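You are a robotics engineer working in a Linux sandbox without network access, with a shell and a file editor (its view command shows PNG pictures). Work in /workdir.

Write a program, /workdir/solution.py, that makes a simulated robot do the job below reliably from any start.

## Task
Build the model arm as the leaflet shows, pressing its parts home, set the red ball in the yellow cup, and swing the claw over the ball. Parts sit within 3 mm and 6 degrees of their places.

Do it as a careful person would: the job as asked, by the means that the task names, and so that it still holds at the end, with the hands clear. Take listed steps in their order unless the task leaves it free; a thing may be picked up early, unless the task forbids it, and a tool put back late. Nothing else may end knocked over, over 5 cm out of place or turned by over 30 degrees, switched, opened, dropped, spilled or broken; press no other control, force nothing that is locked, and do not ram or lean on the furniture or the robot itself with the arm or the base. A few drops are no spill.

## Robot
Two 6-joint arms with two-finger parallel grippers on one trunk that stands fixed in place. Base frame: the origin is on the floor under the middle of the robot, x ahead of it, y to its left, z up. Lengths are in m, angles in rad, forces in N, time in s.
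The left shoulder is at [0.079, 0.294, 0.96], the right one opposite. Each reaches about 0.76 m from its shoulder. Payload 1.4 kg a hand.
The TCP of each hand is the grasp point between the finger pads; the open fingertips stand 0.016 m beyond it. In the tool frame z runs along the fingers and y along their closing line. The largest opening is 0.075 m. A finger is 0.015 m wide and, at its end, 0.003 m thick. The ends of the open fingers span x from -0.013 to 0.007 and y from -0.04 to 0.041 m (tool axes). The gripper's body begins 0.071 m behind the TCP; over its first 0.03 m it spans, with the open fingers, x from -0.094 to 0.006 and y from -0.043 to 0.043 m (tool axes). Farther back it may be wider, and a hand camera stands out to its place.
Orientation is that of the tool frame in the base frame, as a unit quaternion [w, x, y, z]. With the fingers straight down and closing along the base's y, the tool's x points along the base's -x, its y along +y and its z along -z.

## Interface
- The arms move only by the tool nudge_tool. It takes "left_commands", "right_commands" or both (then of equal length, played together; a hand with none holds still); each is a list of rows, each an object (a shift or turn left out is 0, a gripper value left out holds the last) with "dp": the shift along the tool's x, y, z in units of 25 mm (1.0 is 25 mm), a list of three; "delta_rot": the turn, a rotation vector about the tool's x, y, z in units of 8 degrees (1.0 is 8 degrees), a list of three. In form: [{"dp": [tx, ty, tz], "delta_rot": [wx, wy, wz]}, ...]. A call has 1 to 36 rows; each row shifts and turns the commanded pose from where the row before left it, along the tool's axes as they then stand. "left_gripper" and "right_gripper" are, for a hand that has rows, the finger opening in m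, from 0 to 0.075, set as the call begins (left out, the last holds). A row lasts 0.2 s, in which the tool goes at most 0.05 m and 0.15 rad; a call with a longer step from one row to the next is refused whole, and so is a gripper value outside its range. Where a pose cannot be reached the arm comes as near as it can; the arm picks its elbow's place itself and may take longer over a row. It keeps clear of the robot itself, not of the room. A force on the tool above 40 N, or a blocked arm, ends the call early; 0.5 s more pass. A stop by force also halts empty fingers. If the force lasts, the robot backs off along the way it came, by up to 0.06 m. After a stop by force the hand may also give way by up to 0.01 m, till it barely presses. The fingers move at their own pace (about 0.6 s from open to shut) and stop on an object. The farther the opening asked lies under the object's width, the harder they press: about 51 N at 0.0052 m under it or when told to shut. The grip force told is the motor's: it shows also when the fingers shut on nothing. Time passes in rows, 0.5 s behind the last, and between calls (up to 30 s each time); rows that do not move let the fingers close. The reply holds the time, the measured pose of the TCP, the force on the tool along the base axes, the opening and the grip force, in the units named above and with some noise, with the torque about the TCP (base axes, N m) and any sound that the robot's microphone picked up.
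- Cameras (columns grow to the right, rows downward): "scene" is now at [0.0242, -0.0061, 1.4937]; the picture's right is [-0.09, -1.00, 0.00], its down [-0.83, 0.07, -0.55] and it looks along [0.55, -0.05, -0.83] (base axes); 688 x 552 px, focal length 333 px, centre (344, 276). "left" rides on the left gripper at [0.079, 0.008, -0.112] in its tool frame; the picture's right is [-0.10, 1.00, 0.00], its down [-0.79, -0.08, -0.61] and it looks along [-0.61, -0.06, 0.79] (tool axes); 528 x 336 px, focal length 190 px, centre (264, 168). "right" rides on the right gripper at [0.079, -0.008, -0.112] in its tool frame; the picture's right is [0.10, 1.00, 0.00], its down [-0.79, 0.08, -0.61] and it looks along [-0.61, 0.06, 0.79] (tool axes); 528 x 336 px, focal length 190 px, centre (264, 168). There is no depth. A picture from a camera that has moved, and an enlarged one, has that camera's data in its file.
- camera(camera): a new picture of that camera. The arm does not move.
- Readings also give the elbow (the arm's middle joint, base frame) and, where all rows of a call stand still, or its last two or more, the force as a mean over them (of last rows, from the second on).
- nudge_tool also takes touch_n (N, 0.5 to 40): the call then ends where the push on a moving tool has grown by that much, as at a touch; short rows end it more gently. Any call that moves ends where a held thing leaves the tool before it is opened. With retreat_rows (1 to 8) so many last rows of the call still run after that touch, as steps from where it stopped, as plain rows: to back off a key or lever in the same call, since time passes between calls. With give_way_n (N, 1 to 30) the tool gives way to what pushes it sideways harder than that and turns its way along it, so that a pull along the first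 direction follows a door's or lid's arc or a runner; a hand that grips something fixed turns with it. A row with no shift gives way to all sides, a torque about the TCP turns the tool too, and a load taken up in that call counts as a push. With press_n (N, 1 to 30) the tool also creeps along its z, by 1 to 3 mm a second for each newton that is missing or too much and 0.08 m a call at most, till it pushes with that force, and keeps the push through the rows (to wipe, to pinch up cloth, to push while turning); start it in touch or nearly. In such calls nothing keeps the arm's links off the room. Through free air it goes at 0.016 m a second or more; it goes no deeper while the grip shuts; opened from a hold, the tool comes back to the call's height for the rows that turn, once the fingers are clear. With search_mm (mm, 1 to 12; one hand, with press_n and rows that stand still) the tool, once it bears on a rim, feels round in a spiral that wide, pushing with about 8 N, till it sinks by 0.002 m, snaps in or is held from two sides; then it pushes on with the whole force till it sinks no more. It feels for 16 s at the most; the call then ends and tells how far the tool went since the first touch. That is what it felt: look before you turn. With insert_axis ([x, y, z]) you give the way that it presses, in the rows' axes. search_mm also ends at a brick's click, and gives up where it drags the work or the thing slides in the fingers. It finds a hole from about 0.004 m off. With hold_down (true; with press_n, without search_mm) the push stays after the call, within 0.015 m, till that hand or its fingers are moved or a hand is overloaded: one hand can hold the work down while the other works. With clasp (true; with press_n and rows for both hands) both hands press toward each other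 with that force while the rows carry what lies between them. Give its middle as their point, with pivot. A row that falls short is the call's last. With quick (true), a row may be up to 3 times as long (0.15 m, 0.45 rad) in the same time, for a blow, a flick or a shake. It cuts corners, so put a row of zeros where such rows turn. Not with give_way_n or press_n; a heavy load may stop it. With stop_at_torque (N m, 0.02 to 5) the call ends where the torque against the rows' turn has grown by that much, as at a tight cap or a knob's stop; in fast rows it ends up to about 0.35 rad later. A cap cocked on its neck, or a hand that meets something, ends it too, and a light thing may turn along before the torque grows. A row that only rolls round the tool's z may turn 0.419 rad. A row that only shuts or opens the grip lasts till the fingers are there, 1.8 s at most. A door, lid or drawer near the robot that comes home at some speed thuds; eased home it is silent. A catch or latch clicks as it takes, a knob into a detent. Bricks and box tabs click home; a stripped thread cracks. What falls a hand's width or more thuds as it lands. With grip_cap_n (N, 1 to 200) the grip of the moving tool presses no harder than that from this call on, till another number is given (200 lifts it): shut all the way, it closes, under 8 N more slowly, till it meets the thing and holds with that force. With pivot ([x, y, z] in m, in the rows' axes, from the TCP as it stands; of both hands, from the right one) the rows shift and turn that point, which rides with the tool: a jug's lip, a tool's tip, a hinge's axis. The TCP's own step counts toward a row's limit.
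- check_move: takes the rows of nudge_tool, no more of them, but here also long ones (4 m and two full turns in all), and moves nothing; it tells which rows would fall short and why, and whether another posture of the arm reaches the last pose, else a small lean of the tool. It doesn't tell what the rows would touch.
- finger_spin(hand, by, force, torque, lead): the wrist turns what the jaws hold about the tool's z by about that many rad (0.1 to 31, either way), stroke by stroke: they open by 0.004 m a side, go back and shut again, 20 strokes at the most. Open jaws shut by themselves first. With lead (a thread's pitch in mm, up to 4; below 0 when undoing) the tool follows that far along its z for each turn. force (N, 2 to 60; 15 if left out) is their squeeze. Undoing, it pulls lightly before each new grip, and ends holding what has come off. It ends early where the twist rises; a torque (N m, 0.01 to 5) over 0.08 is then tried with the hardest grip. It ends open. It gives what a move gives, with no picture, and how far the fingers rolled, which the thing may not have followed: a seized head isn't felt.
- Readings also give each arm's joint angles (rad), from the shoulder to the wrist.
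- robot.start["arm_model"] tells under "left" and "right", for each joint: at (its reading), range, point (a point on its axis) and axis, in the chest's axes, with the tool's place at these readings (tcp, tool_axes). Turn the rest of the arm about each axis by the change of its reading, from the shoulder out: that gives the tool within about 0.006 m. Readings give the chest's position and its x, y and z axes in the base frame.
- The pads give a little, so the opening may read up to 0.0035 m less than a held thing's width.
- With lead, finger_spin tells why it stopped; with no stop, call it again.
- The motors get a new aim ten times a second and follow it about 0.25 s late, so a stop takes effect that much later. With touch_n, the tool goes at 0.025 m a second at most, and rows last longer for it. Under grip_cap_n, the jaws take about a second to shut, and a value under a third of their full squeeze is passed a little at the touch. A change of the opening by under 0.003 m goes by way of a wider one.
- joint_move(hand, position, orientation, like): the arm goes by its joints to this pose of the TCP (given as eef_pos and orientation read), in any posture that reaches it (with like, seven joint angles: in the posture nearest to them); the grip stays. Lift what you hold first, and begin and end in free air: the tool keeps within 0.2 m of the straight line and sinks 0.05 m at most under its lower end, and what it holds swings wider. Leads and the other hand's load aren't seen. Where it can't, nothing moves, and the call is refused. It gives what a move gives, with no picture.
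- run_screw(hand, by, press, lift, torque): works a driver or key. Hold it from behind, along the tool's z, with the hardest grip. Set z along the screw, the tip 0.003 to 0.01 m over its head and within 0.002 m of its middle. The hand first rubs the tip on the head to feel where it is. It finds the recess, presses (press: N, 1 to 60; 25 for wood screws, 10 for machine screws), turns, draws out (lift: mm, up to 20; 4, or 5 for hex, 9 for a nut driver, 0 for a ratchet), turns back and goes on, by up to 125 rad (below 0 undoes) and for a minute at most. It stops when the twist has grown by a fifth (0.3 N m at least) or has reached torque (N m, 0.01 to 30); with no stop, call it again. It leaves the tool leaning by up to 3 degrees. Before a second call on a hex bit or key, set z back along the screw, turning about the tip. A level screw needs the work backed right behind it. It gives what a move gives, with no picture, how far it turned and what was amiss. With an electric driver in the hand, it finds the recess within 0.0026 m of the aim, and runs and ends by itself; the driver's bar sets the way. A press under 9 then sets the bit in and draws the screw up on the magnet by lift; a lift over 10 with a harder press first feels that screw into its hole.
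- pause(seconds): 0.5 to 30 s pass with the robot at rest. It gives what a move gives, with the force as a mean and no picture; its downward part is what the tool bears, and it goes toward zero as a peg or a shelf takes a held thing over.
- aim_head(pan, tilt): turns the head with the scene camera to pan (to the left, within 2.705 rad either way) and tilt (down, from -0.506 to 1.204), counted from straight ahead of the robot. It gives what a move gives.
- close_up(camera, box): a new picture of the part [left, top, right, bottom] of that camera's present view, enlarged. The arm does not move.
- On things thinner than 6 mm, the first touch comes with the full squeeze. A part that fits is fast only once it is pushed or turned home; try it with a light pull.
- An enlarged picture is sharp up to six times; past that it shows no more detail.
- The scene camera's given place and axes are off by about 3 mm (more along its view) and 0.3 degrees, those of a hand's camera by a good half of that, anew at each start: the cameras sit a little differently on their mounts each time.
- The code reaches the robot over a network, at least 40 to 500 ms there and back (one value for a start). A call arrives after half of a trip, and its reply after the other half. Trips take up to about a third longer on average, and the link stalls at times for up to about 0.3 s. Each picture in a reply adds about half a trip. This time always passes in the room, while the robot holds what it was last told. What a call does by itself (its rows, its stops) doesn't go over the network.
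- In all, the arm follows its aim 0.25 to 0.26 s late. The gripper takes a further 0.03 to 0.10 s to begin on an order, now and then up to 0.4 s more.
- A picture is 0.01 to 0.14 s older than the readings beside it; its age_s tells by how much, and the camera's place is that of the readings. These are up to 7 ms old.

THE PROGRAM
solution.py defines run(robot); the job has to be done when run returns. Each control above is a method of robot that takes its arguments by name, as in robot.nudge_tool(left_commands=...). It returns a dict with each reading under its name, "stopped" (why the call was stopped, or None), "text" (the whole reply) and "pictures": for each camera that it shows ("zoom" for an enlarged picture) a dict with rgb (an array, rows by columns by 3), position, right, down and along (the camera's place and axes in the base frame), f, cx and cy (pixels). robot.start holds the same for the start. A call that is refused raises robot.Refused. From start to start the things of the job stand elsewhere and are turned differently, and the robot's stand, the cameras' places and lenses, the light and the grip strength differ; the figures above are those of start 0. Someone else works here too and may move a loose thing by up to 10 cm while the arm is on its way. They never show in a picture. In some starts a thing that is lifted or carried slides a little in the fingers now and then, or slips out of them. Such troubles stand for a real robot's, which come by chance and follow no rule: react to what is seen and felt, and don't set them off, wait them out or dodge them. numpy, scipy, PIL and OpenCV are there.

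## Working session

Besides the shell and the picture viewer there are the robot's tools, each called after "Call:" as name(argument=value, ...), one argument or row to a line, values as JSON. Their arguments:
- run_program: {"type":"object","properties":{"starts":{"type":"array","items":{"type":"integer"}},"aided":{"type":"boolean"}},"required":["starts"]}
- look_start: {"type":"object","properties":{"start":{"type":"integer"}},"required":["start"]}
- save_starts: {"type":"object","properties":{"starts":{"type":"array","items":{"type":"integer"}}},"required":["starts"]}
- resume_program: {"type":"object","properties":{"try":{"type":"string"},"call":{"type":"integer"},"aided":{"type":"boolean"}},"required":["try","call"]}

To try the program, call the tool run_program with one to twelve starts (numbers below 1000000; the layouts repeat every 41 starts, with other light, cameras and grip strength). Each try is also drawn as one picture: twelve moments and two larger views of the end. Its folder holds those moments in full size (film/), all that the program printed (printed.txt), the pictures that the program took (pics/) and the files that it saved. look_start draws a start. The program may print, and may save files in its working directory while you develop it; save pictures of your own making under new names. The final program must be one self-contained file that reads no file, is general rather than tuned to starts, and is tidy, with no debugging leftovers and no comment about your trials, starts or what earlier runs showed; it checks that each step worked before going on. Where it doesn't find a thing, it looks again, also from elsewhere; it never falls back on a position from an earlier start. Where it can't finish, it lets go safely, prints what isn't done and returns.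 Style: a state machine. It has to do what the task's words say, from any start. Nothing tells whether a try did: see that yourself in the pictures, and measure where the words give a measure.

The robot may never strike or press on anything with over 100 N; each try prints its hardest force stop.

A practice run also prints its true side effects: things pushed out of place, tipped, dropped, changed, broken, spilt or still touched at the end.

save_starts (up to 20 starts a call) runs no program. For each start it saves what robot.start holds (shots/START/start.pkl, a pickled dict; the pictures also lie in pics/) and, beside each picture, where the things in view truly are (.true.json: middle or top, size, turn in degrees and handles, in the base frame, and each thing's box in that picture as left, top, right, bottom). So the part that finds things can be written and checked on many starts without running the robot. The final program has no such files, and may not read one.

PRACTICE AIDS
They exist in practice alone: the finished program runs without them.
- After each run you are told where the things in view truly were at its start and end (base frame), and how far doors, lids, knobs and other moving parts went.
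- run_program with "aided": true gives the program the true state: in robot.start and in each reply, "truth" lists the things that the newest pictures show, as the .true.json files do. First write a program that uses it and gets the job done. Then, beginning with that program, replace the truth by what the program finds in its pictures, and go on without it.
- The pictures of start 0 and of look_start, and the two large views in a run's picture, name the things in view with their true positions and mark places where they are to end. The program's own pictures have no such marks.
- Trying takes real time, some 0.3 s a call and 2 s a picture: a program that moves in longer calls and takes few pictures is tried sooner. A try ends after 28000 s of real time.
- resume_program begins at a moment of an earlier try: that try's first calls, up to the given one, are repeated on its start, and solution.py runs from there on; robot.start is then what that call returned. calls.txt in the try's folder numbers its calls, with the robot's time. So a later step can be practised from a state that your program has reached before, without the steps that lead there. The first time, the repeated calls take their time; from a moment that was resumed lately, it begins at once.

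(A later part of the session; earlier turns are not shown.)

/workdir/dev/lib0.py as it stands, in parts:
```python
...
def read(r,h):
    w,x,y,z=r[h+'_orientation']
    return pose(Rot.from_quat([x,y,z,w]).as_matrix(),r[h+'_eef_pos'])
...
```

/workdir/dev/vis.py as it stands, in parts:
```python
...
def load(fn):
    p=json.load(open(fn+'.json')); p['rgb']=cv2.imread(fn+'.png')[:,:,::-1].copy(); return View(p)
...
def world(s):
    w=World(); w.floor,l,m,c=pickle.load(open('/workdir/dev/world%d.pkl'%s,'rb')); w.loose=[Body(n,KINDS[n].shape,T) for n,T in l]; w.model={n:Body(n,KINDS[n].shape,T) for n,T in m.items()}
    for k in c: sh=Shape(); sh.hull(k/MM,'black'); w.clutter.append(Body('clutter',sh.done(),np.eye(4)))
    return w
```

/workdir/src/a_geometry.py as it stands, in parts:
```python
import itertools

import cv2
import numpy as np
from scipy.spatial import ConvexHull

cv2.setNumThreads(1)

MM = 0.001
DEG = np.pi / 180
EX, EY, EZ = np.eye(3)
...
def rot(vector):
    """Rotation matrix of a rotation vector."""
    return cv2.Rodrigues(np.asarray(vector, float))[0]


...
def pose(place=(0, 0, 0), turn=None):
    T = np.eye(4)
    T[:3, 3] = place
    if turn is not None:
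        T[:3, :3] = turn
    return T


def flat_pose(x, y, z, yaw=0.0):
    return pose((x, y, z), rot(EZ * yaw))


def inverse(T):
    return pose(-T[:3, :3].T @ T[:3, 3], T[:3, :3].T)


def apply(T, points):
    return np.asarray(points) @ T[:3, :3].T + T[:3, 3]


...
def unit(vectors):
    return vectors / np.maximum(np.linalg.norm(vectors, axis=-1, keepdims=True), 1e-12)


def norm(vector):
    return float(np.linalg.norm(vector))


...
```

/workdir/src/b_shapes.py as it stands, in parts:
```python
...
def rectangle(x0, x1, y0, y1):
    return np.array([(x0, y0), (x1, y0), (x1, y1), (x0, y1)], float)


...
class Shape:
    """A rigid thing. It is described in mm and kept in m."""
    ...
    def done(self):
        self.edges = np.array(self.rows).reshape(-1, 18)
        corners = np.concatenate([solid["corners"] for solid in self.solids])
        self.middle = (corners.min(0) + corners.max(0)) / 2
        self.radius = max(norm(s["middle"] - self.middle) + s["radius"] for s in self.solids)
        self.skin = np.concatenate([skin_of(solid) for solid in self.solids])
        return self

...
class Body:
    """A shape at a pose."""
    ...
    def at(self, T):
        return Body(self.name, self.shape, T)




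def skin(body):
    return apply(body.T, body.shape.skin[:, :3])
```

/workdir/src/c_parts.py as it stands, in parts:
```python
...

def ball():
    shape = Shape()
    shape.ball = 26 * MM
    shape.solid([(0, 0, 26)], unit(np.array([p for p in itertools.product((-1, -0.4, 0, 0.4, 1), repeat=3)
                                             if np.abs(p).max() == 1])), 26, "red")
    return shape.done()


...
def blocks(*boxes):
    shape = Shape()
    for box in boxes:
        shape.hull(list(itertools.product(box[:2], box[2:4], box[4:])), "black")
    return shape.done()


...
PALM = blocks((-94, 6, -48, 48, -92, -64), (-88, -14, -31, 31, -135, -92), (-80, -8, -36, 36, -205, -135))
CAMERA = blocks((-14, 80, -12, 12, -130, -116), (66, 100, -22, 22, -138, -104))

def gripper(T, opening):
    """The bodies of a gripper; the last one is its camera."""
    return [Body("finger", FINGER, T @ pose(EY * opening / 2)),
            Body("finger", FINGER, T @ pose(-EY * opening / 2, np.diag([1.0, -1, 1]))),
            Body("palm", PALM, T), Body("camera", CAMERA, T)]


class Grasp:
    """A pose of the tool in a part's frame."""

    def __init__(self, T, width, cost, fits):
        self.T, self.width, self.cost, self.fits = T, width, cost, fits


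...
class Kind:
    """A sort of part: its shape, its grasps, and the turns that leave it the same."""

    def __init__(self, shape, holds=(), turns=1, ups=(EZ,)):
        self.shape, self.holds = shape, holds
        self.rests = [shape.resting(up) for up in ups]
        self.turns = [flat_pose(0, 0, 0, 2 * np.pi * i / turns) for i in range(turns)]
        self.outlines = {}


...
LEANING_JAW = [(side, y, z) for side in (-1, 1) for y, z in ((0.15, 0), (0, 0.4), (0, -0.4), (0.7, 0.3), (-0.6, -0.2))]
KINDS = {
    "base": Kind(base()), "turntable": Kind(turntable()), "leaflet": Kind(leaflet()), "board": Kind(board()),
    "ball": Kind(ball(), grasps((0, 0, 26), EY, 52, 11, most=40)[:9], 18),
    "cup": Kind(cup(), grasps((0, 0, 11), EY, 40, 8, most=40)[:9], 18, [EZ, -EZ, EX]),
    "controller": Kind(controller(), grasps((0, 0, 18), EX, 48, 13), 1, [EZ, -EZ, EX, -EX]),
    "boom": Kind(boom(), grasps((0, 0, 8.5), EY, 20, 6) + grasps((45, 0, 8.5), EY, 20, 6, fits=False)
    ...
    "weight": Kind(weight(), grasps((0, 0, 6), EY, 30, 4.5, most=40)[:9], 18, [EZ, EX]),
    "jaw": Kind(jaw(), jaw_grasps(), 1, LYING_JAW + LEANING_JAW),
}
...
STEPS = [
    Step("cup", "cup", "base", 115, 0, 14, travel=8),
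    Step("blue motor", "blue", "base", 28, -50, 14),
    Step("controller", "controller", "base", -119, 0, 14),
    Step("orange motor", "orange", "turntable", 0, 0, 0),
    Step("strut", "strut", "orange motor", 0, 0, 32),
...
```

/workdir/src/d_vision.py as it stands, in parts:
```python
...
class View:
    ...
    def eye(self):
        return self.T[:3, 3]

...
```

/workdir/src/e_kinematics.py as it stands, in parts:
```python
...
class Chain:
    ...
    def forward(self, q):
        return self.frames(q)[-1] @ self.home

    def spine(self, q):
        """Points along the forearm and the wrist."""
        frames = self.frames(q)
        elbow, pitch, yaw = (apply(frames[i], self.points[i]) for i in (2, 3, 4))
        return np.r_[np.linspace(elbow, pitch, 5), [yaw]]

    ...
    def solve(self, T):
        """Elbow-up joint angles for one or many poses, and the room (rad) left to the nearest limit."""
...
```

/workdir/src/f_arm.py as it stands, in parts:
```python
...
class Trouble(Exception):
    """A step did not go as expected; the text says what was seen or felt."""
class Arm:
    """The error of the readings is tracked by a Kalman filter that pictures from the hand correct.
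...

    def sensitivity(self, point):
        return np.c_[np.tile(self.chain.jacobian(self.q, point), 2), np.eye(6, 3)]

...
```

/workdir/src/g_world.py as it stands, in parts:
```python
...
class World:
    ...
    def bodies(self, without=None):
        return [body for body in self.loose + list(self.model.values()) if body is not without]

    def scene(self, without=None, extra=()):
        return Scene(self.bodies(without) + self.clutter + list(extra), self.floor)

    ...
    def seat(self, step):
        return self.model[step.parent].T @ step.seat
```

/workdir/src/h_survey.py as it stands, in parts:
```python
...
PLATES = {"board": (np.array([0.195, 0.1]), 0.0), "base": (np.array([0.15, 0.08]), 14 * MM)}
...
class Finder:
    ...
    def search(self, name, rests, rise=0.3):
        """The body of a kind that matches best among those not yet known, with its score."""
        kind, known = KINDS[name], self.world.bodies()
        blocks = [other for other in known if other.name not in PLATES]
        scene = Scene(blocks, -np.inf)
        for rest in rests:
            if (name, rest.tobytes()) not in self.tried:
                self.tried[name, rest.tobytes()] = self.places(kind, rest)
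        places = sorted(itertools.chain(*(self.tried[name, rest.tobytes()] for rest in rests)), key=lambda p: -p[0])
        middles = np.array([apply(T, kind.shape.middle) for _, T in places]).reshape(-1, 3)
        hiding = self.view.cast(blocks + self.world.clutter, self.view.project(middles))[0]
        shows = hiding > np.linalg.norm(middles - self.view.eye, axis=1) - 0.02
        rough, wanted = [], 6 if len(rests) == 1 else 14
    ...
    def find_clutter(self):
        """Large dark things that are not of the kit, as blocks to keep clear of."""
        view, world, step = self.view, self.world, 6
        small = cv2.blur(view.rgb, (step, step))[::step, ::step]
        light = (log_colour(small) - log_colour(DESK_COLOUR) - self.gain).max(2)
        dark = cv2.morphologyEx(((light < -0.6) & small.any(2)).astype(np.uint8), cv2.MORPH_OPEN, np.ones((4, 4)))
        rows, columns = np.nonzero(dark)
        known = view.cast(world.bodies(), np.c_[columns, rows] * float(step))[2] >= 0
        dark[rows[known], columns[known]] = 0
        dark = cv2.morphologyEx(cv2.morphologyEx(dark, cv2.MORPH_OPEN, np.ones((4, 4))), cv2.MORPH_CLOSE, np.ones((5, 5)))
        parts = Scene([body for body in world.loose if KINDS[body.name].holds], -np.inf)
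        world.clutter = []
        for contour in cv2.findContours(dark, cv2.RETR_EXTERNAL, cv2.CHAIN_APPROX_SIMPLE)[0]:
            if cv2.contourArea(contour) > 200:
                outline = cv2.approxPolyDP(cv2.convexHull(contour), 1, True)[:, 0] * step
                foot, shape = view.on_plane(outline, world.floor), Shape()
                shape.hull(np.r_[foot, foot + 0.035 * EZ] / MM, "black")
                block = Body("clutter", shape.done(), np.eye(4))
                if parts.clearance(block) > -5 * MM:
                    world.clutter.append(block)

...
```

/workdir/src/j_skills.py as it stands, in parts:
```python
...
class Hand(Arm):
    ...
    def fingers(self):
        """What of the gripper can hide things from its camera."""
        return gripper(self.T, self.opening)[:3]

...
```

View /tmp/s8.png

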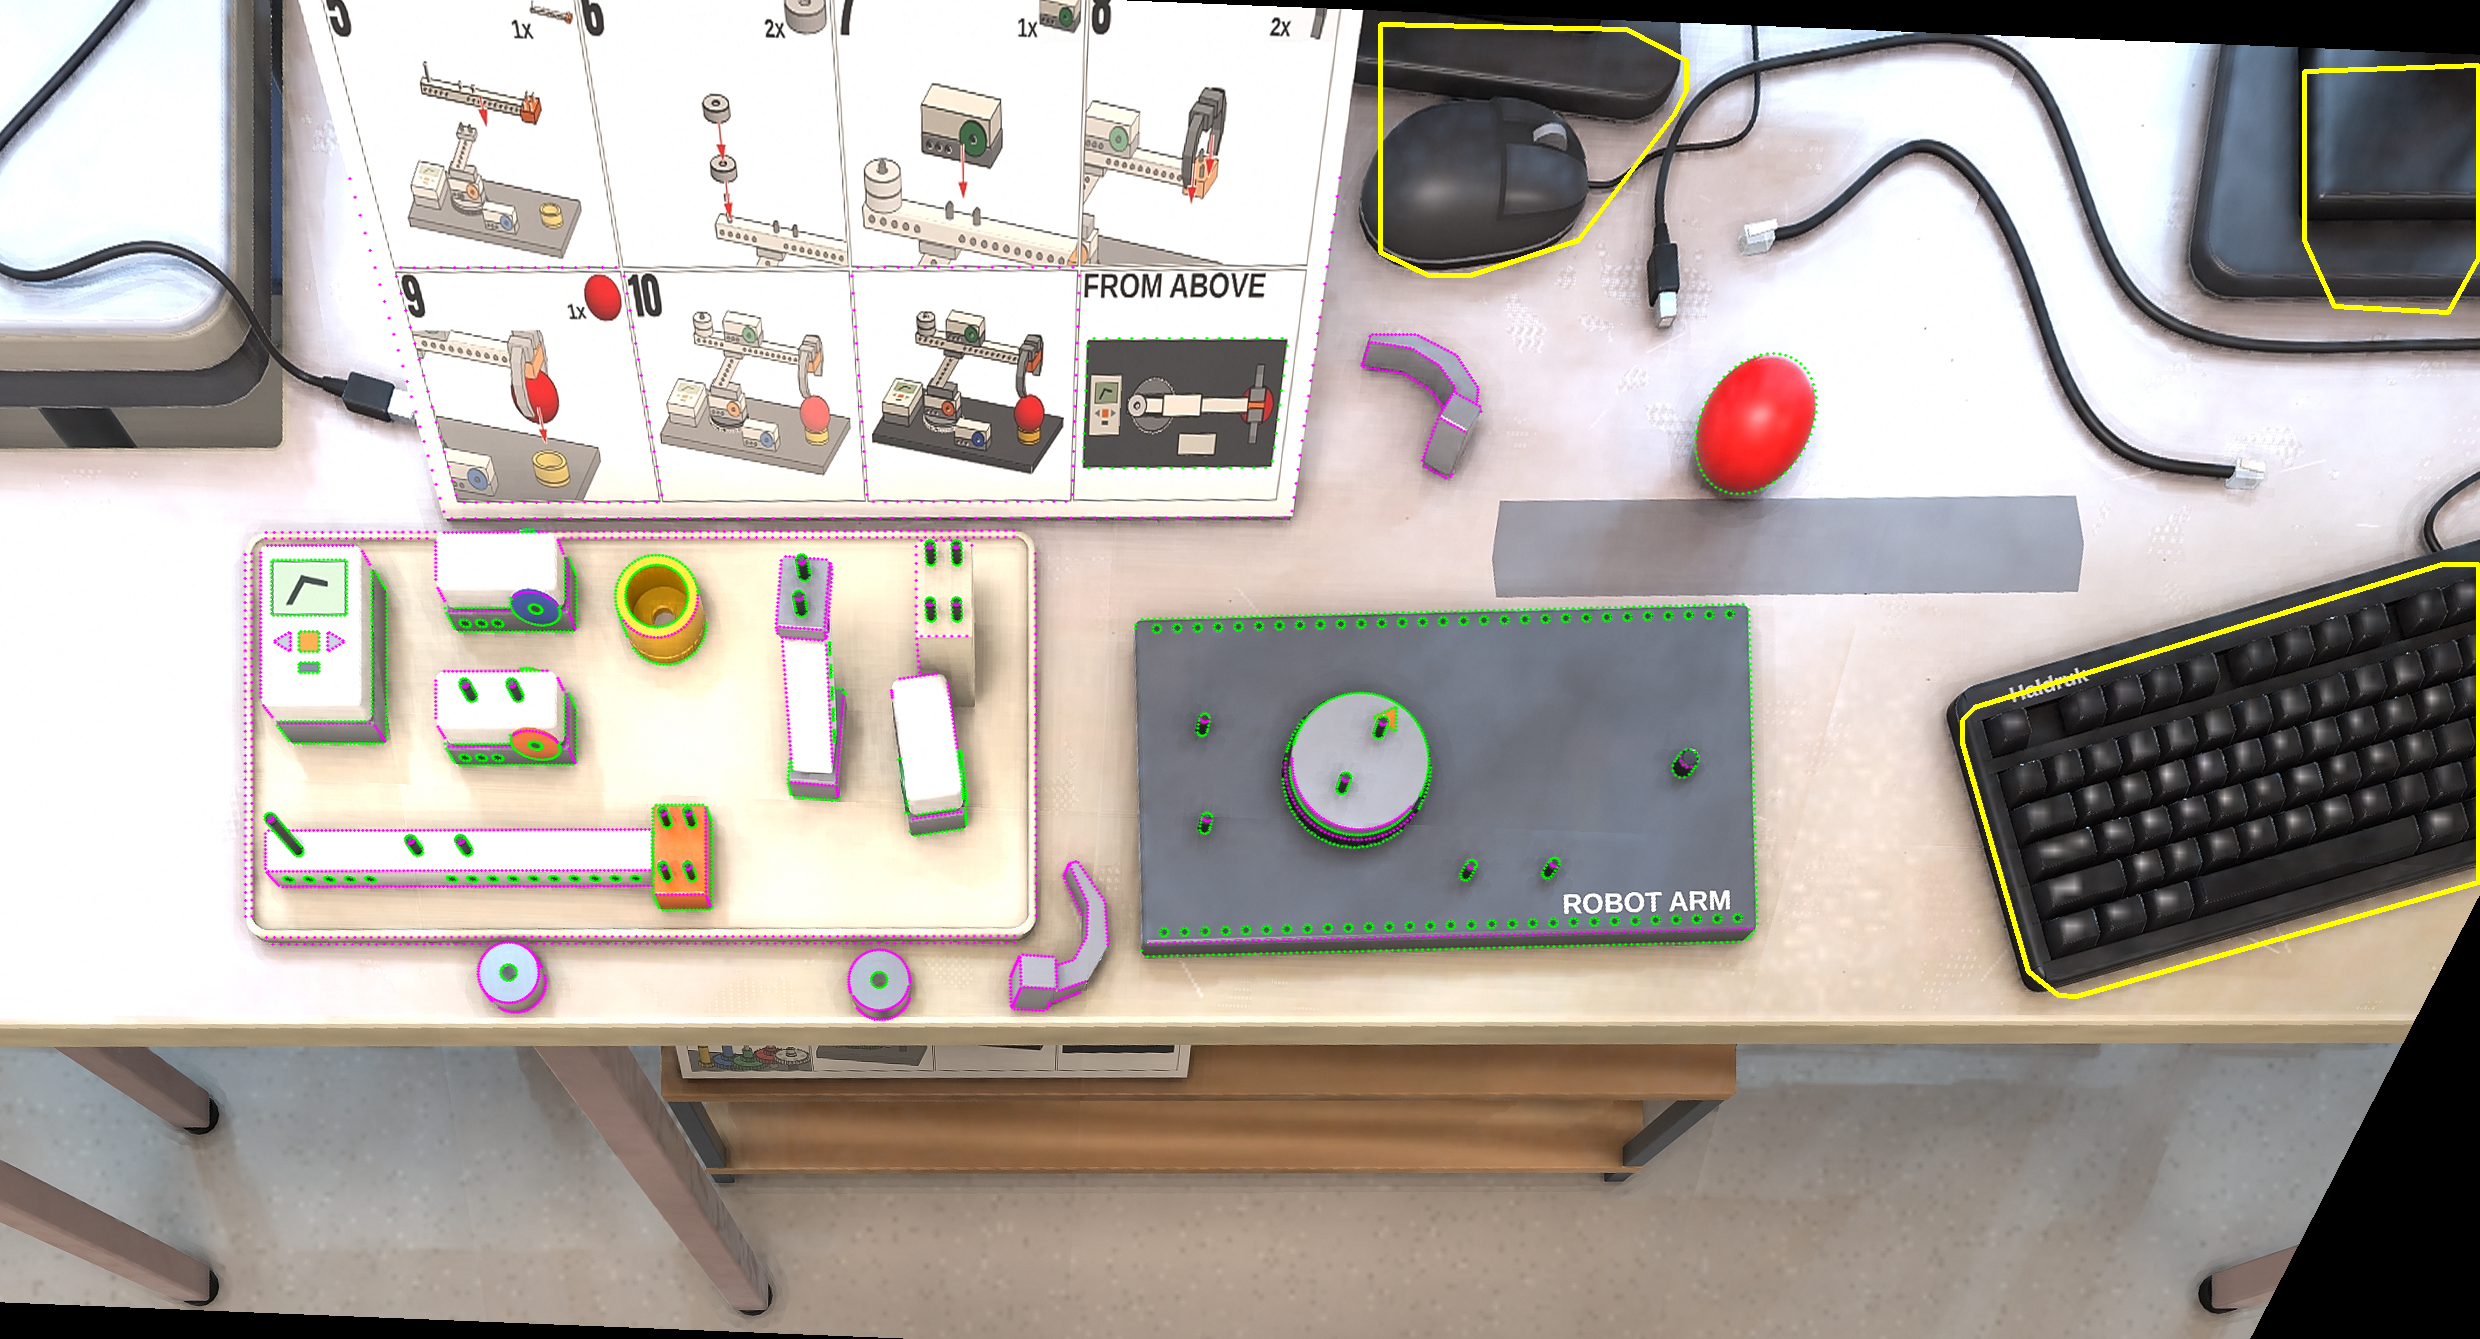

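```bash
cd /workdir && cat > src/i_plan.py <<'E'
# ---------------------------------------------------------------------------------------------
# Planning: clearance, grasps and ways through the air
# ---------------------------------------------------------------------------------------------

class Scene:
    """Obstacles above a floor, kept as one table of planes."""

    FAR = 0.04

    def __init__(self, bodies, floor=-np.inf):
        self.floor, self.planes, spheres = floor, [], []
        for body in bodies:
            for solid in body.shape.solids:
                normals = solid["normals"] @ body.T[:3, :3].T
                self.planes.append(np.c_[normals, solid["offsets"] + normals @ body.T[:3, 3]])
                spheres.append([*apply(body.T, solid["middle"]), solid["radius"]])
        self.spheres = np.array(spheres).reshape(-1, 4)
        self.skin = np.concatenate([np.c_[skin(body), body.shape.skin[:, 3]] for body in bodies] + [np.zeros((0, 4))])

    def distance(self, points, radii=0.0):
        """Least distance of some small spheres from the obstacles."""
        middle = points.mean(0)
        span = np.linalg.norm(points - middle, axis=1).max() + np.max(radii) + self.FAR
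        near = np.flatnonzero(np.linalg.norm(self.spheres[:, :3] - middle, axis=1) < self.spheres[:, 3] + span)
        least = min(self.FAR, (points[:, 2] - radii).min() - self.floor)
        if len(near):
            planes = np.concatenate([self.planes[i] for i in near])
            firsts = np.cumsum([0] + [len(self.planes[i]) for i in near[:-1]])
            heights = np.maximum.reduceat(planes[:, :3] @ points.T - planes[:, 3:], firsts)
            least = min(least, (heights - radii).min())
        return least

    def clearance(self, body):
        least = self.distance(skin(body), body.shape.skin[:, 3])
        near = self.skin[((self.skin[:, :3] - body.middle) ** 2).sum(1) < (body.shape.radius + 0.03) ** 2]
        if len(near):
            least = min(least, (body.shape.distance(apply(inverse(body.T), near[:, :3])) - near[:, 3]).min())
        return least

    def leaves_room(self, body, slack):
        cores = apply(body.T, [solid["middle"] for solid in body.shape.solids])
        return self.distance(cores) > 0 and self.clearance(body) > -slack

    def hand_clearance(self, T, opening):
        """Clearance of a gripper, with more allowed for the parts far from its fingertips."""
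        return min(self.clearance(body) - allowance
                   for body, allowance in zip(gripper(T, opening), (0, 0, 4 * MM, 6 * MM)))

    def arm_clearance(self, chain, q):
        return self.distance(chain.spine(q), LIMB.ball)


def backed(T, distance):
    """The tool drawn back along its fingers."""
    T = T.copy()
    T[..., :3, 3] -= distance * T[..., :3, 2]
    return T


def raised(T, height):
    T = T.copy()
    T[..., 2, 3] += height
    return T


def outer(T, share=1.0):
    """The pose from which a grasp is approached."""
    return raised(backed(T, share * 0.03), share * 0.02)


def reach_cost(chain, poses, rise=12 * MM, least=0.06):
    """Cost of working at each pose, by the room that the joints have left there and above."""
    q, room = chain.solve(np.array([poses, raised(poses, rise), outer(poses)]))
    room = room.min(0)
    cost = 3 * np.maximum(1 - room / 0.3, 0) ** 2 + 0.1 * np.abs(q[0, ..., 5]) + 1.5 * (1 + poses[..., 2, 2]) ** 2
    return np.where(room > least, cost, np.inf)


def squeeze_cost(clearance, least=1 * MM):
    return np.inf if clearance < least else 4 * max(1 - clearance / (7 * MM), 0) ** 2


class Hold:
    """A grasp of a part that is at a pose, with what it costs an arm there."""

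    LEANS = (0, -12, 12)

    def __init__(self, arm, grasp, part, cost, lean=0, gape=None):
        self.arm, self.grasp, self.part, self.cost, self.lean, self.gape = arm, grasp, part, cost, lean, gape

    @staticmethod
    def tool(part, grasp, lean=0):
        """A tool that leans sideways squares the part to its pads as it shuts."""
        return part @ grasp @ pose(turn=rot(EX * lean * DEG))

    @property
    def T(self):
        return self.tool(self.part, self.grasp.T, self.lean)

    def check(self, scene, itself, gaps):
        """Add the cost of passing the obstacles, for the best of the gaps beside the part."""
        T, best = raised(self.T, 2.5 * MM), np.inf
        least = -1.5 * MM if self.grasp.taken else 1 * MM
        for spare, price in gaps:
            if price >= best:
                break
            gape, cost = min(self.grasp.width + 2 * spare, 0.075), 0.0
            for share in (0, 0.4, 1.0):
                if price + cost < best:
                    cost = max(cost, squeeze_cost(scene.hand_clearance(outer(T, share), gape), least))
            if price + cost < best and itself.hand_clearance(self.T, gape) > least:
                best, self.gape = price + cost, gape
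        if best < np.inf and scene.arm_clearance(self.arm.chain, self.arm.chain.solve(self.T)[0]) < least:
            best = np.inf
        self.cost += best


PICK_GAPS = [(9 * MM, 0.0), (5 * MM, 0.8)]
DROP_GAPS = [(9 * MM, 0.0), (5 * MM, 0.4), (3 * MM, 1.0)]


def best_hold(arm, grasp, kind, T, scene, picking, rise=12 * MM):
    """The best way to have a part at T in a grasp, or None."""
    ways = [(T @ turn, lean) for turn in kind.turns
            for lean in (Hold.LEANS if picking and len(kind.turns) == 1 else (0,))]
    poses = np.array([Hold.tool(part, grasp.T, lean) for part, lean in ways])
    costs = reach_cost(arm.chain, poses, rise, 0.02 if grasp.taken else 0.06) + [abs(lean) / 8 for _, lean in ways]
    costs[poses[:, 2, 2] > -0.4] = np.inf
    best = None
    for index in np.argsort(costs):
        if costs[index] >= (best.cost - 0.2 if best else np.inf):
            break
        hold = Hold(arm, grasp, ways[index][0], costs[index], ways[index][1])
        hold.check(scene, Scene([Body("", kind.shape, hold.part)]), PICK_GAPS if picking else DROP_GAPS)
        if hold.cost < (best.cost if best else np.inf):
            best = hold
    return best


def eased(corners, stride=0.085):
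    """Joint angles along a chain of straight legs, with a gentle start and end."""
    corners = np.array(corners)
    lengths = np.abs(np.diff(corners, axis=0) * (1, 1, 1, 0.7, 0.7, 0.65)).max(1) + 1e-9
    marks = np.r_[0, np.cumsum(lengths)]
    count = int(marks[-1] / stride) + 3
    pace = np.minimum(np.minimum(np.arange(count), np.arange(count)[::-1]) + 1, 3.0)
    stops = np.cumsum(pace) / pace.sum() * marks[-1]
    return np.array([np.interp(stops, marks, corners[:, joint]) for joint in range(6)]).T


def way(arm, goal, scene):
    """A path of joint angles to the goal on which the arm and its load keep clear of the scene."""
    def clearance(q):
        T = arm.chain.forward(q)
        least = min(scene.hand_clearance(T, arm.opening), scene.arm_clearance(arm.chain, q))
        return min(least, scene.clearance(arm.load.at(T @ arm.grip))) if arm.load else least

    def lifted(q, by):
        return np.clip(q + by, arm.chain.limits[:, 0] + 0.08, arm.chain.limits[:, 1] - 0.08)

    lifts = np.array([(0, 0, 0, 0, 0, 0), (0, -0.12, 0, 0.06, 0, 0), (0, -0.28, 0.08, 0.1, 0, 0),
                      (0, -0.5, 0.22, 0.15, 0, 0), (0, -0.8, 0.45, 0.15, 0, 0)])
    ends = np.array([arm.q, goal])
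    at_ends = np.array([clearance(q) for q in ends]) - 1 * MM
    best = (-np.inf, None)
    for first, second in sorted(itertools.product(range(len(lifts)), repeat=2), key=sum):
        corners = [arm.q, lifted(arm.q, lifts[first]), lifted(goal, lifts[second]), goal]
        samples, worst = eased(corners, 0.05), np.inf
        for q in samples[np.argsort(np.arange(len(samples)) % 5)]:
            wanted = min(0.025, *(at_ends + 0.05 * np.linalg.norm(ends - q, axis=1)))
            worst = min(worst, clearance(q) - wanted)
            if worst <= best[0]:
                break
        if worst > best[0]:
            best = (worst, corners)
        if worst >= 0:
            break
    if best[0] < -0.02:
        raise Trouble(f"there is no free way for the {arm.hand} arm")
    return eased(best[1])
E
cat > src/k_routes.py <<'E'
# ---------------------------------------------------------------------------------------------
# Routes of a part to its seat: straight there, by a free spot, or from hand to hand
# ---------------------------------------------------------------------------------------------

class State(enum.Enum):
    (SURVEY, SEARCH, CHOOSE, PICK, STAGE, HAND_OVER, MOUNT, INSPECT, SWING, VERIFY, RECOVER, GIVE_UP,
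     DONE) = range(13)


class Route:
    """What is to be done next with a part: the state, the holds that it needs, and the cost of all the way."""

    def __init__(self, cost=np.inf, state=None, *holds):
        self.cost, self.state, self.holds = cost, state, holds


def cheapest(routes):
    return min(routes, key=lambda route: route.cost, default=Route())


class Router:
    """Plans for one part and one seat. A clasp is a pair of an arm and a grasp."""

    STAGING, PASSING = 3.0, 4.0

    def __init__(self, world, arms, part, step, misgivings):
        self.world, self.arms, self.part, self.step, self.misgivings = world, arms, part, step, misgivings
        self.kind, self.scene = KINDS[step.kind], world.scene(without=part)
        self.clasps = list(itertools.product(arms, self.kind.holds))

    def holds(self, clasps, T, picking, rise=12 * MM):
        found = {clasp: best_hold(*clasp, self.kind, T, self.scene, picking, rise) for clasp in clasps}
        return {clasp: hold for clasp, hold in found.items() if hold}

    def price(self, clasp):
        return clasp[1].cost + self.misgivings.get(clasp, 0)

    def mounts(self, clasps):
        """For each clasp that can press the part home, the route that does so."""
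        holds = self.holds([clasp for clasp in clasps if clasp[1].fits], self.world.seat(self.step), False,
                           self.step.travel + 12 * MM)
        return {clasp: Route(hold.cost, State.MOUNT, hold) for clasp, hold in holds.items()}

    def spots(self):
        """Poses in which the part would rest on the board, on the base or between them, with a cost for each."""
        plates = [(body, *PLATES[body.name]) for body in self.world.bodies() if body.name in PLATES]
        corners = [apply(body.T, np.c_[rectangle(-x, x, -y, y), np.zeros(4)]) for body, (x, y), _ in plates]
        desk = ConvexHull(np.concatenate(corners)[:, :2]).equations
        grid = list(itertools.product(np.arange(0.27, 0.63, 0.025), np.arange(-0.35, 0.3, 0.025)))
        places, costs = [], []
        for rest in self.kind.rests[:self.kind.steady]:
            low = skin(self.part.at(rest))
            low = low[low[:, 2] < 6 * MM]
            low = low[ConvexHull(low[:, :2]).vertices] if len(low) > 2 else np.zeros((1, 3))
            for yaw in np.arange(0, 360, 20 * len(self.kind.turns)) * DEG:
                poses = np.array([flat_pose(x, y, self.world.floor, yaw) for x, y in grid])
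                feet = poses[:, None, :3, 3] + low @ rot(EZ * yaw).T
                cost = np.where((feet[..., :2] @ desk[:, :2].T + desk[:, 2]).max((1, 2)) < -5 * MM, 0.2, np.inf)
                for body, half, top in plates:
                    within = (np.abs(apply(inverse(body.T), feet)[..., :2]) < half - 10 * MM).all((1, 2))
                    poses[within, 2, 3], cost[within] = body.T[2, 3] + top, 0.5 * (body.name == "base")
                places.append(poses[cost < np.inf] @ rest)
                costs.append(cost[cost < np.inf])
        return np.concatenate(places), np.concatenate(costs)

    def staged(self, firsts, onward):
        """The cheapest route that lays the part down from one clasp and takes it up in another.

        firsts and onward give the cost of the way to and from each clasp.
        """
        def table(costs):
            return np.array([cost + np.min([reach_cost(arm.chain, places @ (turn @ grasp.T))
                                            for turn in self.kind.turns], axis=0)
                             for (arm, grasp), cost in costs.items()])

        def best_at(costs, bounds, T, picking):
            best = Route()
            for bound, clasp in sorted(zip(bounds, costs), key=lambda pair: pair[0])[:8]:
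                hold = bound < best.cost - 0.2 and best_hold(*clasp, self.kind, T, self.scene, picking)
                best = cheapest([best, Route(costs[clasp] + hold.cost, None, hold)]) if hold else best
            return best

        if not firsts or not onward:
            return Route()
        places, extra = self.spots()
        putting, taking = table(firsts), table(onward)
        bounds = self.STAGING + extra + putting.min(0) + taking.min(0)
        best, tried = Route(), []
        for index in np.argsort(bounds):
            T = places[index]
            if bounds[index] >= best.cost - 0.3 or len(tried) > (15 if best.state else 80):
                break
            if any(np.abs((T - other) * (0.04, 0.04, 0.04, 1)).max() < 0.026 for other in tried) \
                    or self.scene.clearance(self.part.at(raised(T, 10 * MM))) < 9 * MM:
                continue
            tried.append(T)
            take = best_at(onward, taking[:, index], T, True)
            put = best_at(firsts, putting[:, index], T, False) if take.holds else take
            best = cheapest([best, Route(self.STAGING + extra[index] + put.cost + take.cost, State.STAGE, *put.holds)])
        return best

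    def meetings(self):
        """Poses of the part in the air between the arms."""
        ahead = np.mean([body.T[0, 3] for body in self.world.bodies() if body.name in PLATES])
        turns = Rotation.random(1200, random_state=0).as_matrix()
        return np.array([pose((ahead - back, side, self.world.floor + height), turn)
                         for back, side, height in ((0.04, 0.0, 0.13), (0.05, 0.07, 0.16), (0.08, 0.0, 0.22))
                         for turn in turns])

    def get_along(self, giving, taking):
        """The cost of two grippers passing each other on one part."""
        key = (giving, taking)
        if key not in self.kind.pairs:
            part = [self.part.at(np.eye(4))]
            gapes = [grasp.width + 2 * spare for grasp, spare in zip(key, PASSING_GAPS)]
            least = np.inf
            for mover, other in ((1, 0), (0, 1)):
                there = Scene(gripper(key[other].T, key[other].width))
                for back in (0, 0.02, 0.05):
                    T = backed(key[mover].T, back)
                    if least > 3 * MM:
                        least = min(least, there.hand_clearance(T, gapes[mover]))
                    if least > 3 * MM and not giving.taken and Scene(part).hand_clearance(T, gapes[mover]) < 1 * MM:
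                        least = 0
            self.kind.pairs[key] = squeeze_cost(least / 3, 1 * MM)
        return self.kind.pairs[key]

    def passes(self, clasps, onward):
        """For each clasp, the cheapest route that hands the part to the other arm."""
        def arms_clear(give, take):
            postures = [hold.arm.chain.solve(hold.T)[0] for hold in (give, take)]
            giver = Scene(give.arm.bodies(postures[0], give.gape))
            return (min(giver.arm_clearance(take.arm.chain, postures[1]), giver.hand_clearance(take.T, take.gape) * 5,
                        *(self.scene.hand_clearance(hold.T, hold.gape) for hold in (give, take)),
                        *(self.scene.arm_clearance(hold.arm.chain, q) for hold, q in zip((give, take), postures)))
                    > 12 * MM)

        def in_air(arm, grasp):
            return reach_cost(arm.chain, places @ grasp.T, least=0.02 if grasp.taken else 0.12) \
                + np.where(arm.chain.solve(backed(places @ grasp.T, 0.06))[1] > 0.03, 0, np.inf)

        places = self.meetings()
        taking = {clasp: cost + in_air(*clasp) for clasp, cost in onward.items()}
        routes = {}
        for giver, grasp in clasps:
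            takers = [clasp for clasp in taking if clasp[0] is not giver]
            giving, best = takers and in_air(giver, grasp), Route()
            for clasp in sorted(takers, key=lambda clasp: (giving + taking[clasp]).min()):
                costs = self.PASSING + giving + taking[clasp]
                costs += self.get_along(grasp, clasp[1]) if costs.min() < best.cost - 0.3 else np.inf
                for index in np.argsort(costs)[:12]:
                    if costs[index] >= best.cost:
                        break
                    holds = [Hold(arm, each, places[index], 0, 0, each.width + 2 * spare)
                             for (arm, each), spare in zip(((giver, grasp), clasp), PASSING_GAPS)]
                    best = Route(costs[index], State.HAND_OVER, *holds) if arms_clear(*holds) else best
            if best.state:
                routes[giver, grasp] = best
        return routes

    def onward(self, firsts):
        """The cheapest route from any of some clasps, each with the cost of getting it."""
        def costs_of(routes):
            return {clasp: route.cost + self.price(clasp) for clasp, route in routes.items()}

        def joined(routes):
            return [Route(firsts[clasp] + route.cost, route.state, *route.holds)
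                    for clasp, route in routes.items() if clasp in firsts]

        mounts = self.mounts(firsts)
        best = cheapest(joined(mounts))
        floor = min(firsts.values(), default=np.inf)
        if best.cost > floor + self.STAGING + 1:
            mounts.update(self.mounts(clasp for clasp in self.clasps if clasp not in firsts))
            mounts = costs_of({clasp: route for clasp, route in mounts.items() if not clasp[1].taken})
            best = cheapest([best, self.staged(firsts, mounts)])
            if best.cost > floor + self.PASSING + 6 and mounts:
                best = cheapest([best] + joined(self.passes(firsts, mounts)))
            if best.cost > floor + self.STAGING + self.PASSING + 6 and mounts:
                flat = [clasp for clasp in self.clasps
                        if any((rest @ clasp[1].T)[2, 2] < -0.75 for rest in self.kind.rests[:self.kind.steady])]
                best = cheapest([best, self.staged(firsts, costs_of(self.passes(flat, mounts)))])
        return best

    def from_rest(self):
        """The route that begins with picking the part up."""
        picks = self.holds(self.clasps, self.part.T, True)
        best = self.onward({clasp: hold.cost + self.price(clasp) for clasp, hold in picks.items()})
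        if not best.state:
            return best
        return Route(best.cost, State.PICK, picks[best.holds[0].arm, best.holds[0].grasp])

    def from_hand(self, arm):
        """The route of the part as it really lies in the fingers."""
        grasp = Grasp(inverse(arm.grip), arm.grasp.width, 0, arm.grasp.fits, taken=True)
        return self.onward({(arm, grasp): 0.0})
E
python3 - <<'E'
import re
def sub(f,a,b):
    s=open(f).read(); assert a in s,(f,a); open(f,'w').write(s.replace(a,b))
sub('src/a_geometry.py','import itertools\n','import enum\nimport itertools\n')
sub('src/a_geometry.py','from scipy.spatial import ConvexHull\n','from scipy.spatial import ConvexHull\nfrom scipy.spatial.transform import Rotation\n')
sub('src/c_parts.py','''def ball():
    shape = Shape()
    shape.ball = 26 * MM
    shape.solid([(0, 0, 26)], unit(np.array([p for p in itertools.product((-1, -0.4, 0, 0.4, 1), repeat=3)
                                             if np.abs(p).max() == 1])), 26, "red")
    return shape.done()
''','''def sphere(height, radius, colour):
    shape = Shape()
    shape.ball = radius * MM
    shape.solid([(0, 0, height)], unit(np.array([p for p in itertools.product((-1, -0.4, 0, 0.4, 1), repeat=3)
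                                                 if np.abs(p).max() == 1])), radius, colour)
    return shape.done()
''')
sub('src/c_parts.py','Kind(ball(),','Kind(sphere(26, 26, "red"),')
sub('src/c_parts.py','CAMERA = blocks(','LIMB = sphere(0, 45, "black")\nCAMERA = blocks(')
sub('src/c_parts.py','''    """A pose of the tool in a part's frame."""

    def __init__(self, T, width, cost, fits):
        self.T, self.width, self.cost, self.fits = T, width, cost, fits
''','''    """A pose of the tool in a part's frame. One that is already taken needs less margin than a planned one."""

    def __init__(self, T, width, cost, fits, taken=False):
        self.T, self.width, self.cost, self.fits, self.taken = T, width, cost, fits, taken
''')
sub('src/c_parts.py','''    """A sort of part: its shape, its grasps, and the turns that leave it the same."""

    def __init__(self, shape, holds=(), turns=1, ups=(EZ,)):
        self.shape, self.holds = shape, holds
''','''    """A sort of part: its shape, its grasps, the turns that leave it the same, and the ways it can rest.

    It may be laid down in the first of these ways, as many as steady says.
    """

    def __init__(self, shape, holds=(), turns=1, ups=(EZ,), steady=1):
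        self.shape, self.holds, self.steady = shape, holds, steady
''')
sub('src/c_parts.py','        self.outlines = {}\n','        self.outlines, self.pairs = {}, {}\n')
sub('src/c_parts.py','LYING_JAW + LEANING_JAW),','LYING_JAW + LEANING_JAW, 2),')
sub('src/i_plan.py','DROP_GAPS = [(9 * MM, 0.0), (5 * MM, 0.4), (3 * MM, 1.0)]\n','DROP_GAPS = [(9 * MM, 0.0), (5 * MM, 0.4), (3 * MM, 1.0)]\nPASSING_GAPS = (6 * MM, 9 * MM)\n')
sub('src/f_arm.py','''    def sensitivity(self''','''    def bodies(self, q, opening):
        """The gripper and the forearm, as obstacles for the other arm."""
        return gripper(self.chain.forward(q), opening) + [Body("limb", LIMB, pose(at)) for at in self.chain.spine(q)]

    def sensitivity(self''')
sub('src/h_survey.py','Scene(blocks, -np.inf)','Scene(blocks)')
sub('src/h_survey.py','if KINDS[body.name].holds], -np.inf)','if KINDS[body.name].holds])')
E
cat > dev/t_plan.py <<'E'
exec(open('dev/vis.py').read())
class R: pass
def desc(h):
    T=h.T; return '%s(%.0f,%.0f,%.0f)t%.0f/g%.0f%s c%.1f'%(h.arm.hand[0].upper(),*(h.part[:2,3]*1000),(h.part[2,3]-w.floor)*1000,np.degrees(np.arccos(-T[2,2])),h.gape*1000,'L' if h.lean else '',h.cost)
only=os.environ.get('ONLY')
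for s in map(int,sys.argv[1:]):
    r=R(); r.start=pickle.load(open('shots/%d/start.pkl'%s,'rb')); w=world(s); arms=[Arm(r,h) for h in('left','right')]
    print('== start',s)
    for st in STEPS:
        t0=time.time(); parts=[b for b in w.loose if b.name==st.kind]
        if not parts: print(st.name,'missing'); continue
        if only and st.kind not in only:
            part=parts[0]; w.loose.remove(part); part.T=w.seat(st); w.model[st.name]=part; continue
        rs=[(Router(w,arms,p,st,{}).from_rest(),p) for p in parts]; route,part=min(rs,key=lambda x:x[0].cost); out='%-8s %.1f'%(st.name[:8],route.cost)
        for it in range(8):
            if route.state is None: out+=' NONE'; break
            h=route.holds[-1]; out+=' %s %s'%(route.state.name[:4],' '.join(map(desc,route.holds)))
            if route.state==State.MOUNT: break
            if route.state==State.STAGE: part.T=h.part; route=Router(w,arms,part,st,{}).from_rest()
            else: h.arm.grip=inverse(h.grasp.T); h.arm.grasp=h.grasp; route=Router(w,arms,part,st,{}).from_hand(h.arm)
        print(out,'%.0fs'%(time.time()-t0),flush=True)
        w.loose.remove(part); part.T=w.seat(st); w.model[st.name]=part
E
mv src/j_skills.py /tmp/j_old.py; export OMP_NUM_THREADS=1; (timeout 550 python3 dev/t_plan.py 3 > /tmp/p3.txt 2>&1 &) ; timeout 550 python3 dev/t_plan.py 8; sleep 5; cat /tmp/p3.txt
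```

```text
== start 8
cup      5.4 PICK L(542,165,5)t10/g58 c0.4 STAG L(420,75,5)t10/g58 c0.6 PICK R(420,75,5)t10/g58 c0.9 MOUN R(466,-333,14)t10/g58 c0.4 10s
blue mot 4.2 PICK L(552,239,5)t0/g45 c0.2 STAG L(420,100,5)t0/g45 c0.2 PICK R(420,100,5)t20/g45 c0.2 MOUN R(414,-248,14)t20/g45 c0.2 4s
controll 1.8 PICK L(521,327,5)t30/g66 c0.1 MOUN L(460,-100,14)t30/g58 c1.0 0s
orange m 1.7 PICK L(486,239,5)t40/g45 c0.3 MOUN L(462,-173,26)t40/g45 c0.1 1s
strut    1.6 PICK R(480,89,5)t40/g38 c0.2 MOUN R(462,-173,58)t40/g38 c0.2 2s
boom     6.2 PICK L(422,290,5)t0/g38 c0.5 STAG L(450,140,5)t0/g38 c0.5 PICK R(450,140,5)t30/g38 c1.4 MOUN R(483,-187,133)t30/g38 c0.1 5s
lower co 1.5 PICK R(364,59,-0)t0/g48 c0.8 MOUN R(442,-159,148)t0/g48 c0.7 4s
upper co 4.0 PICK L(367,241,-0)t40/g48 c2.6 MOUN L(442,-159,159)t40/g48 c0.1 1s
green mo 4.3 PICK L(469,35,5)t20/g45 c0.1 STAG L(420,75,5)t20/g45 c0.2 PICK R(420,75,5)t20/g45 c0.2 MOUN R(500,-198,148)t20/g45 c0.1 3s
left jaw 10.5 PICK L(369,-16,13)t5/g24L c2.7 HAND L(435,0,130)t44/g18 c0.0 R(435,0,130)t46/g42 c0.0 MOUN R(603,-250,148)t40/g42 c1.0 7s
right ja inf NONE 0s
ball     0.8 PICK R(623,-363,-0)t30/g70 c0.1 MOUN R(466,-333,29)t30/g70 c0.0 0s
== start 3
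cup      0.4 PICK R(337,-73,5)t0/g58 c0.2 MOUN R(404,-413,14)t0/g58 c0.2 3s
blue mot 2.9 PICK R(458,146,5)t40/g75 c0.4 MOUN R(350,-329,14)t40/g75 c0.3 1s
controll 3.2 PICK L(427,235,5)t50/g66 c0.3 MOUN L(394,-180,14)t50/g58 c0.8 0s
orange m 2.3 PICK R(409,139,5)t30/g75 c0.2 MOUN R(397,-254,26)t30/g75 c0.4 1s
strut    2.6 PICK L(460,60,5)t50/g38 c0.3 MOUN L(397,-253,58)t50/g38 c0.3 1s
boom     4.5 PICK L(328,197,5)t0/g38 c0.5 STAG L(377,60,5)t0/g38 c0.4 PICK R(377,60,5)t0/g38 c0.5 MOUN R(419,-267,133)t0/g38 c0.1 5s
lower co 0.8 PICK R(351,14,5)t0/g48 c0.7 MOUN R(377,-240,148)t0/g48 c0.1 7s
upper co 1.0 PICK R(259,49,-0)t0/g48 c0.7 MOUN R(377,-240,159)t0/g48 c0.2 3s
green mo 0.3 PICK R(277,-284,-0)t10/g45 c0.2 MOUN R(435,-277,148)t10/g45 c0.1 2s
left jaw 1.9 PICK R(441,-68,57)t20/g42 c0.1 MOUN R(539,-329,148)t20/g42 c1.5 6s
right ja 9.4 PICK L(427,-35,18)t5/g24L c2.7 HAND L(355,0,130)t56/g18 c0.0 R(355,0,130)t45/g42 c0.0 MOUN R(525,-350,148)t10/g42 c1.0 6s
ball     0.0 PICK R(405,-513,-0)t0/g70 c0.0 MOUN R(404,-413,29)t0/g70 c0.0 1s
```

```bash
cd /workdir && export OMP_NUM_THREADS=1; (timeout 570 python3 dev/t_plan.py 1 2 4 5 6 > /tmp/p1.txt 2>&1 &) ; timeout 570 python3 dev/t_plan.py 9 10 14 15 16 > /tmp/p2.txt 2>&1; sleep 8; cat /tmp/p1.txt /tmp/p2.txt | awk '/==/||/NONE/||/missing/||/jaw/||/Error/{print;next} {for(i=1;i<=NF;i++) if($i ~ /^[0-9]+\.[0-9]$/){ if($i>7) print; break}}'
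```

```text
== start 1
left jaw 11.9 PICK L(409,-91,18)t26/g29L c3.0 HAND L(430,0,220)t91/g23 c0.0 R(430,0,220)t57/g42 c0.0 MOUN R(568,-291,148)t30/g42 c0.8 14s
right ja inf NONE 1s
== start 2
controll inf NONE 2s
left jaw 4.3 PICK R(594,-67,57)t60/g42 c0.4 MOUN R(655,-334,148)t60/g42 c1.0 1s
right ja inf NONE 0s
== start 4
controll 8.7 PICK L(573,282,5)t50/g66 c0.2 STAG L(470,-200,14)t50/g66 c2.4 PICK R(470,-200,14)t0/g66 c0.1 MOUN R(506,-362,14)t0/g58 c0.4 2s
boom     inf NONE 5s
left jaw 1.6 PICK R(560,-20,58)t33/g42 c0.1 MOUN R(370,-205,148)t30/g42 c0.8 21s
== start 5
left jaw 7.9 PICK L(319,-83,24)t42/g28 c0.2 HAND L(362,0,220)t57/g22 c0.0 R(362,0,220)t51/g42 c0.0 MOUN R(580,-237,148)t30/g42 c1.4 36s
right ja inf NONE 20s
== start 6
== start 9
cup      9.6 PICK L(504,187,5)t10/g58 c0.5 STAG L(470,150,5)t10/g58 c0.5 PICK R(470,150,5)t40/g58 c3.3 MOUN R(499,-272,14)t40/g58 c0.9 8s
boom     7.6 PICK L(430,347,5)t0/g38 c0.4 STAG L(475,310,5)t0/g38 c0.4 PICK L(475,310,5)t50/g38 c1.6 MOUN L(518,-125,133)t50/g38 c0.2 4s
left jaw 11.3 PICK L(493,103,18)t21/g30 c0.5 HAND L(446,70,160)t53/g24 c0.0 R(446,70,160)t53/g42 c0.0 MOUN R(637,-191,148)t50/g42 c1.0 4s
right ja inf NONE 0s
== start 10
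upper co inf NONE 0s
left jaw inf NONE 1s
right ja inf NONE 1s
== start 14
left jaw 10.8 PICK L(525,-90,9)t28/g29 c2.7 HAND L(387,0,130)t71/g23 c0.0 R(387,0,130)t48/g42 c0.0 MOUN R(548,-307,148)t20/g42 c1.4 26s
right ja inf NONE 1s
== start 15
left jaw 10.1 PICK L(497,-5,12)t14/g24 c1.5 HAND L(385,70,160)t37/g18 c0.0 R(385,70,160)t69/g42 c0.0 MOUN R(571,-244,148)t30/g42 c1.4 7s
right ja inf NONE 2s
== start 16
left jaw 12.0 PICK L(547,156,17)t20/g24L c3.3 HAND L(398,0,220)t61/g18 c0.0 R(398,0,220)t49/g42 c0.0 MOUN R(605,-329,148)t30/g42 c1.2 17s
right ja inf NONE 15s
```

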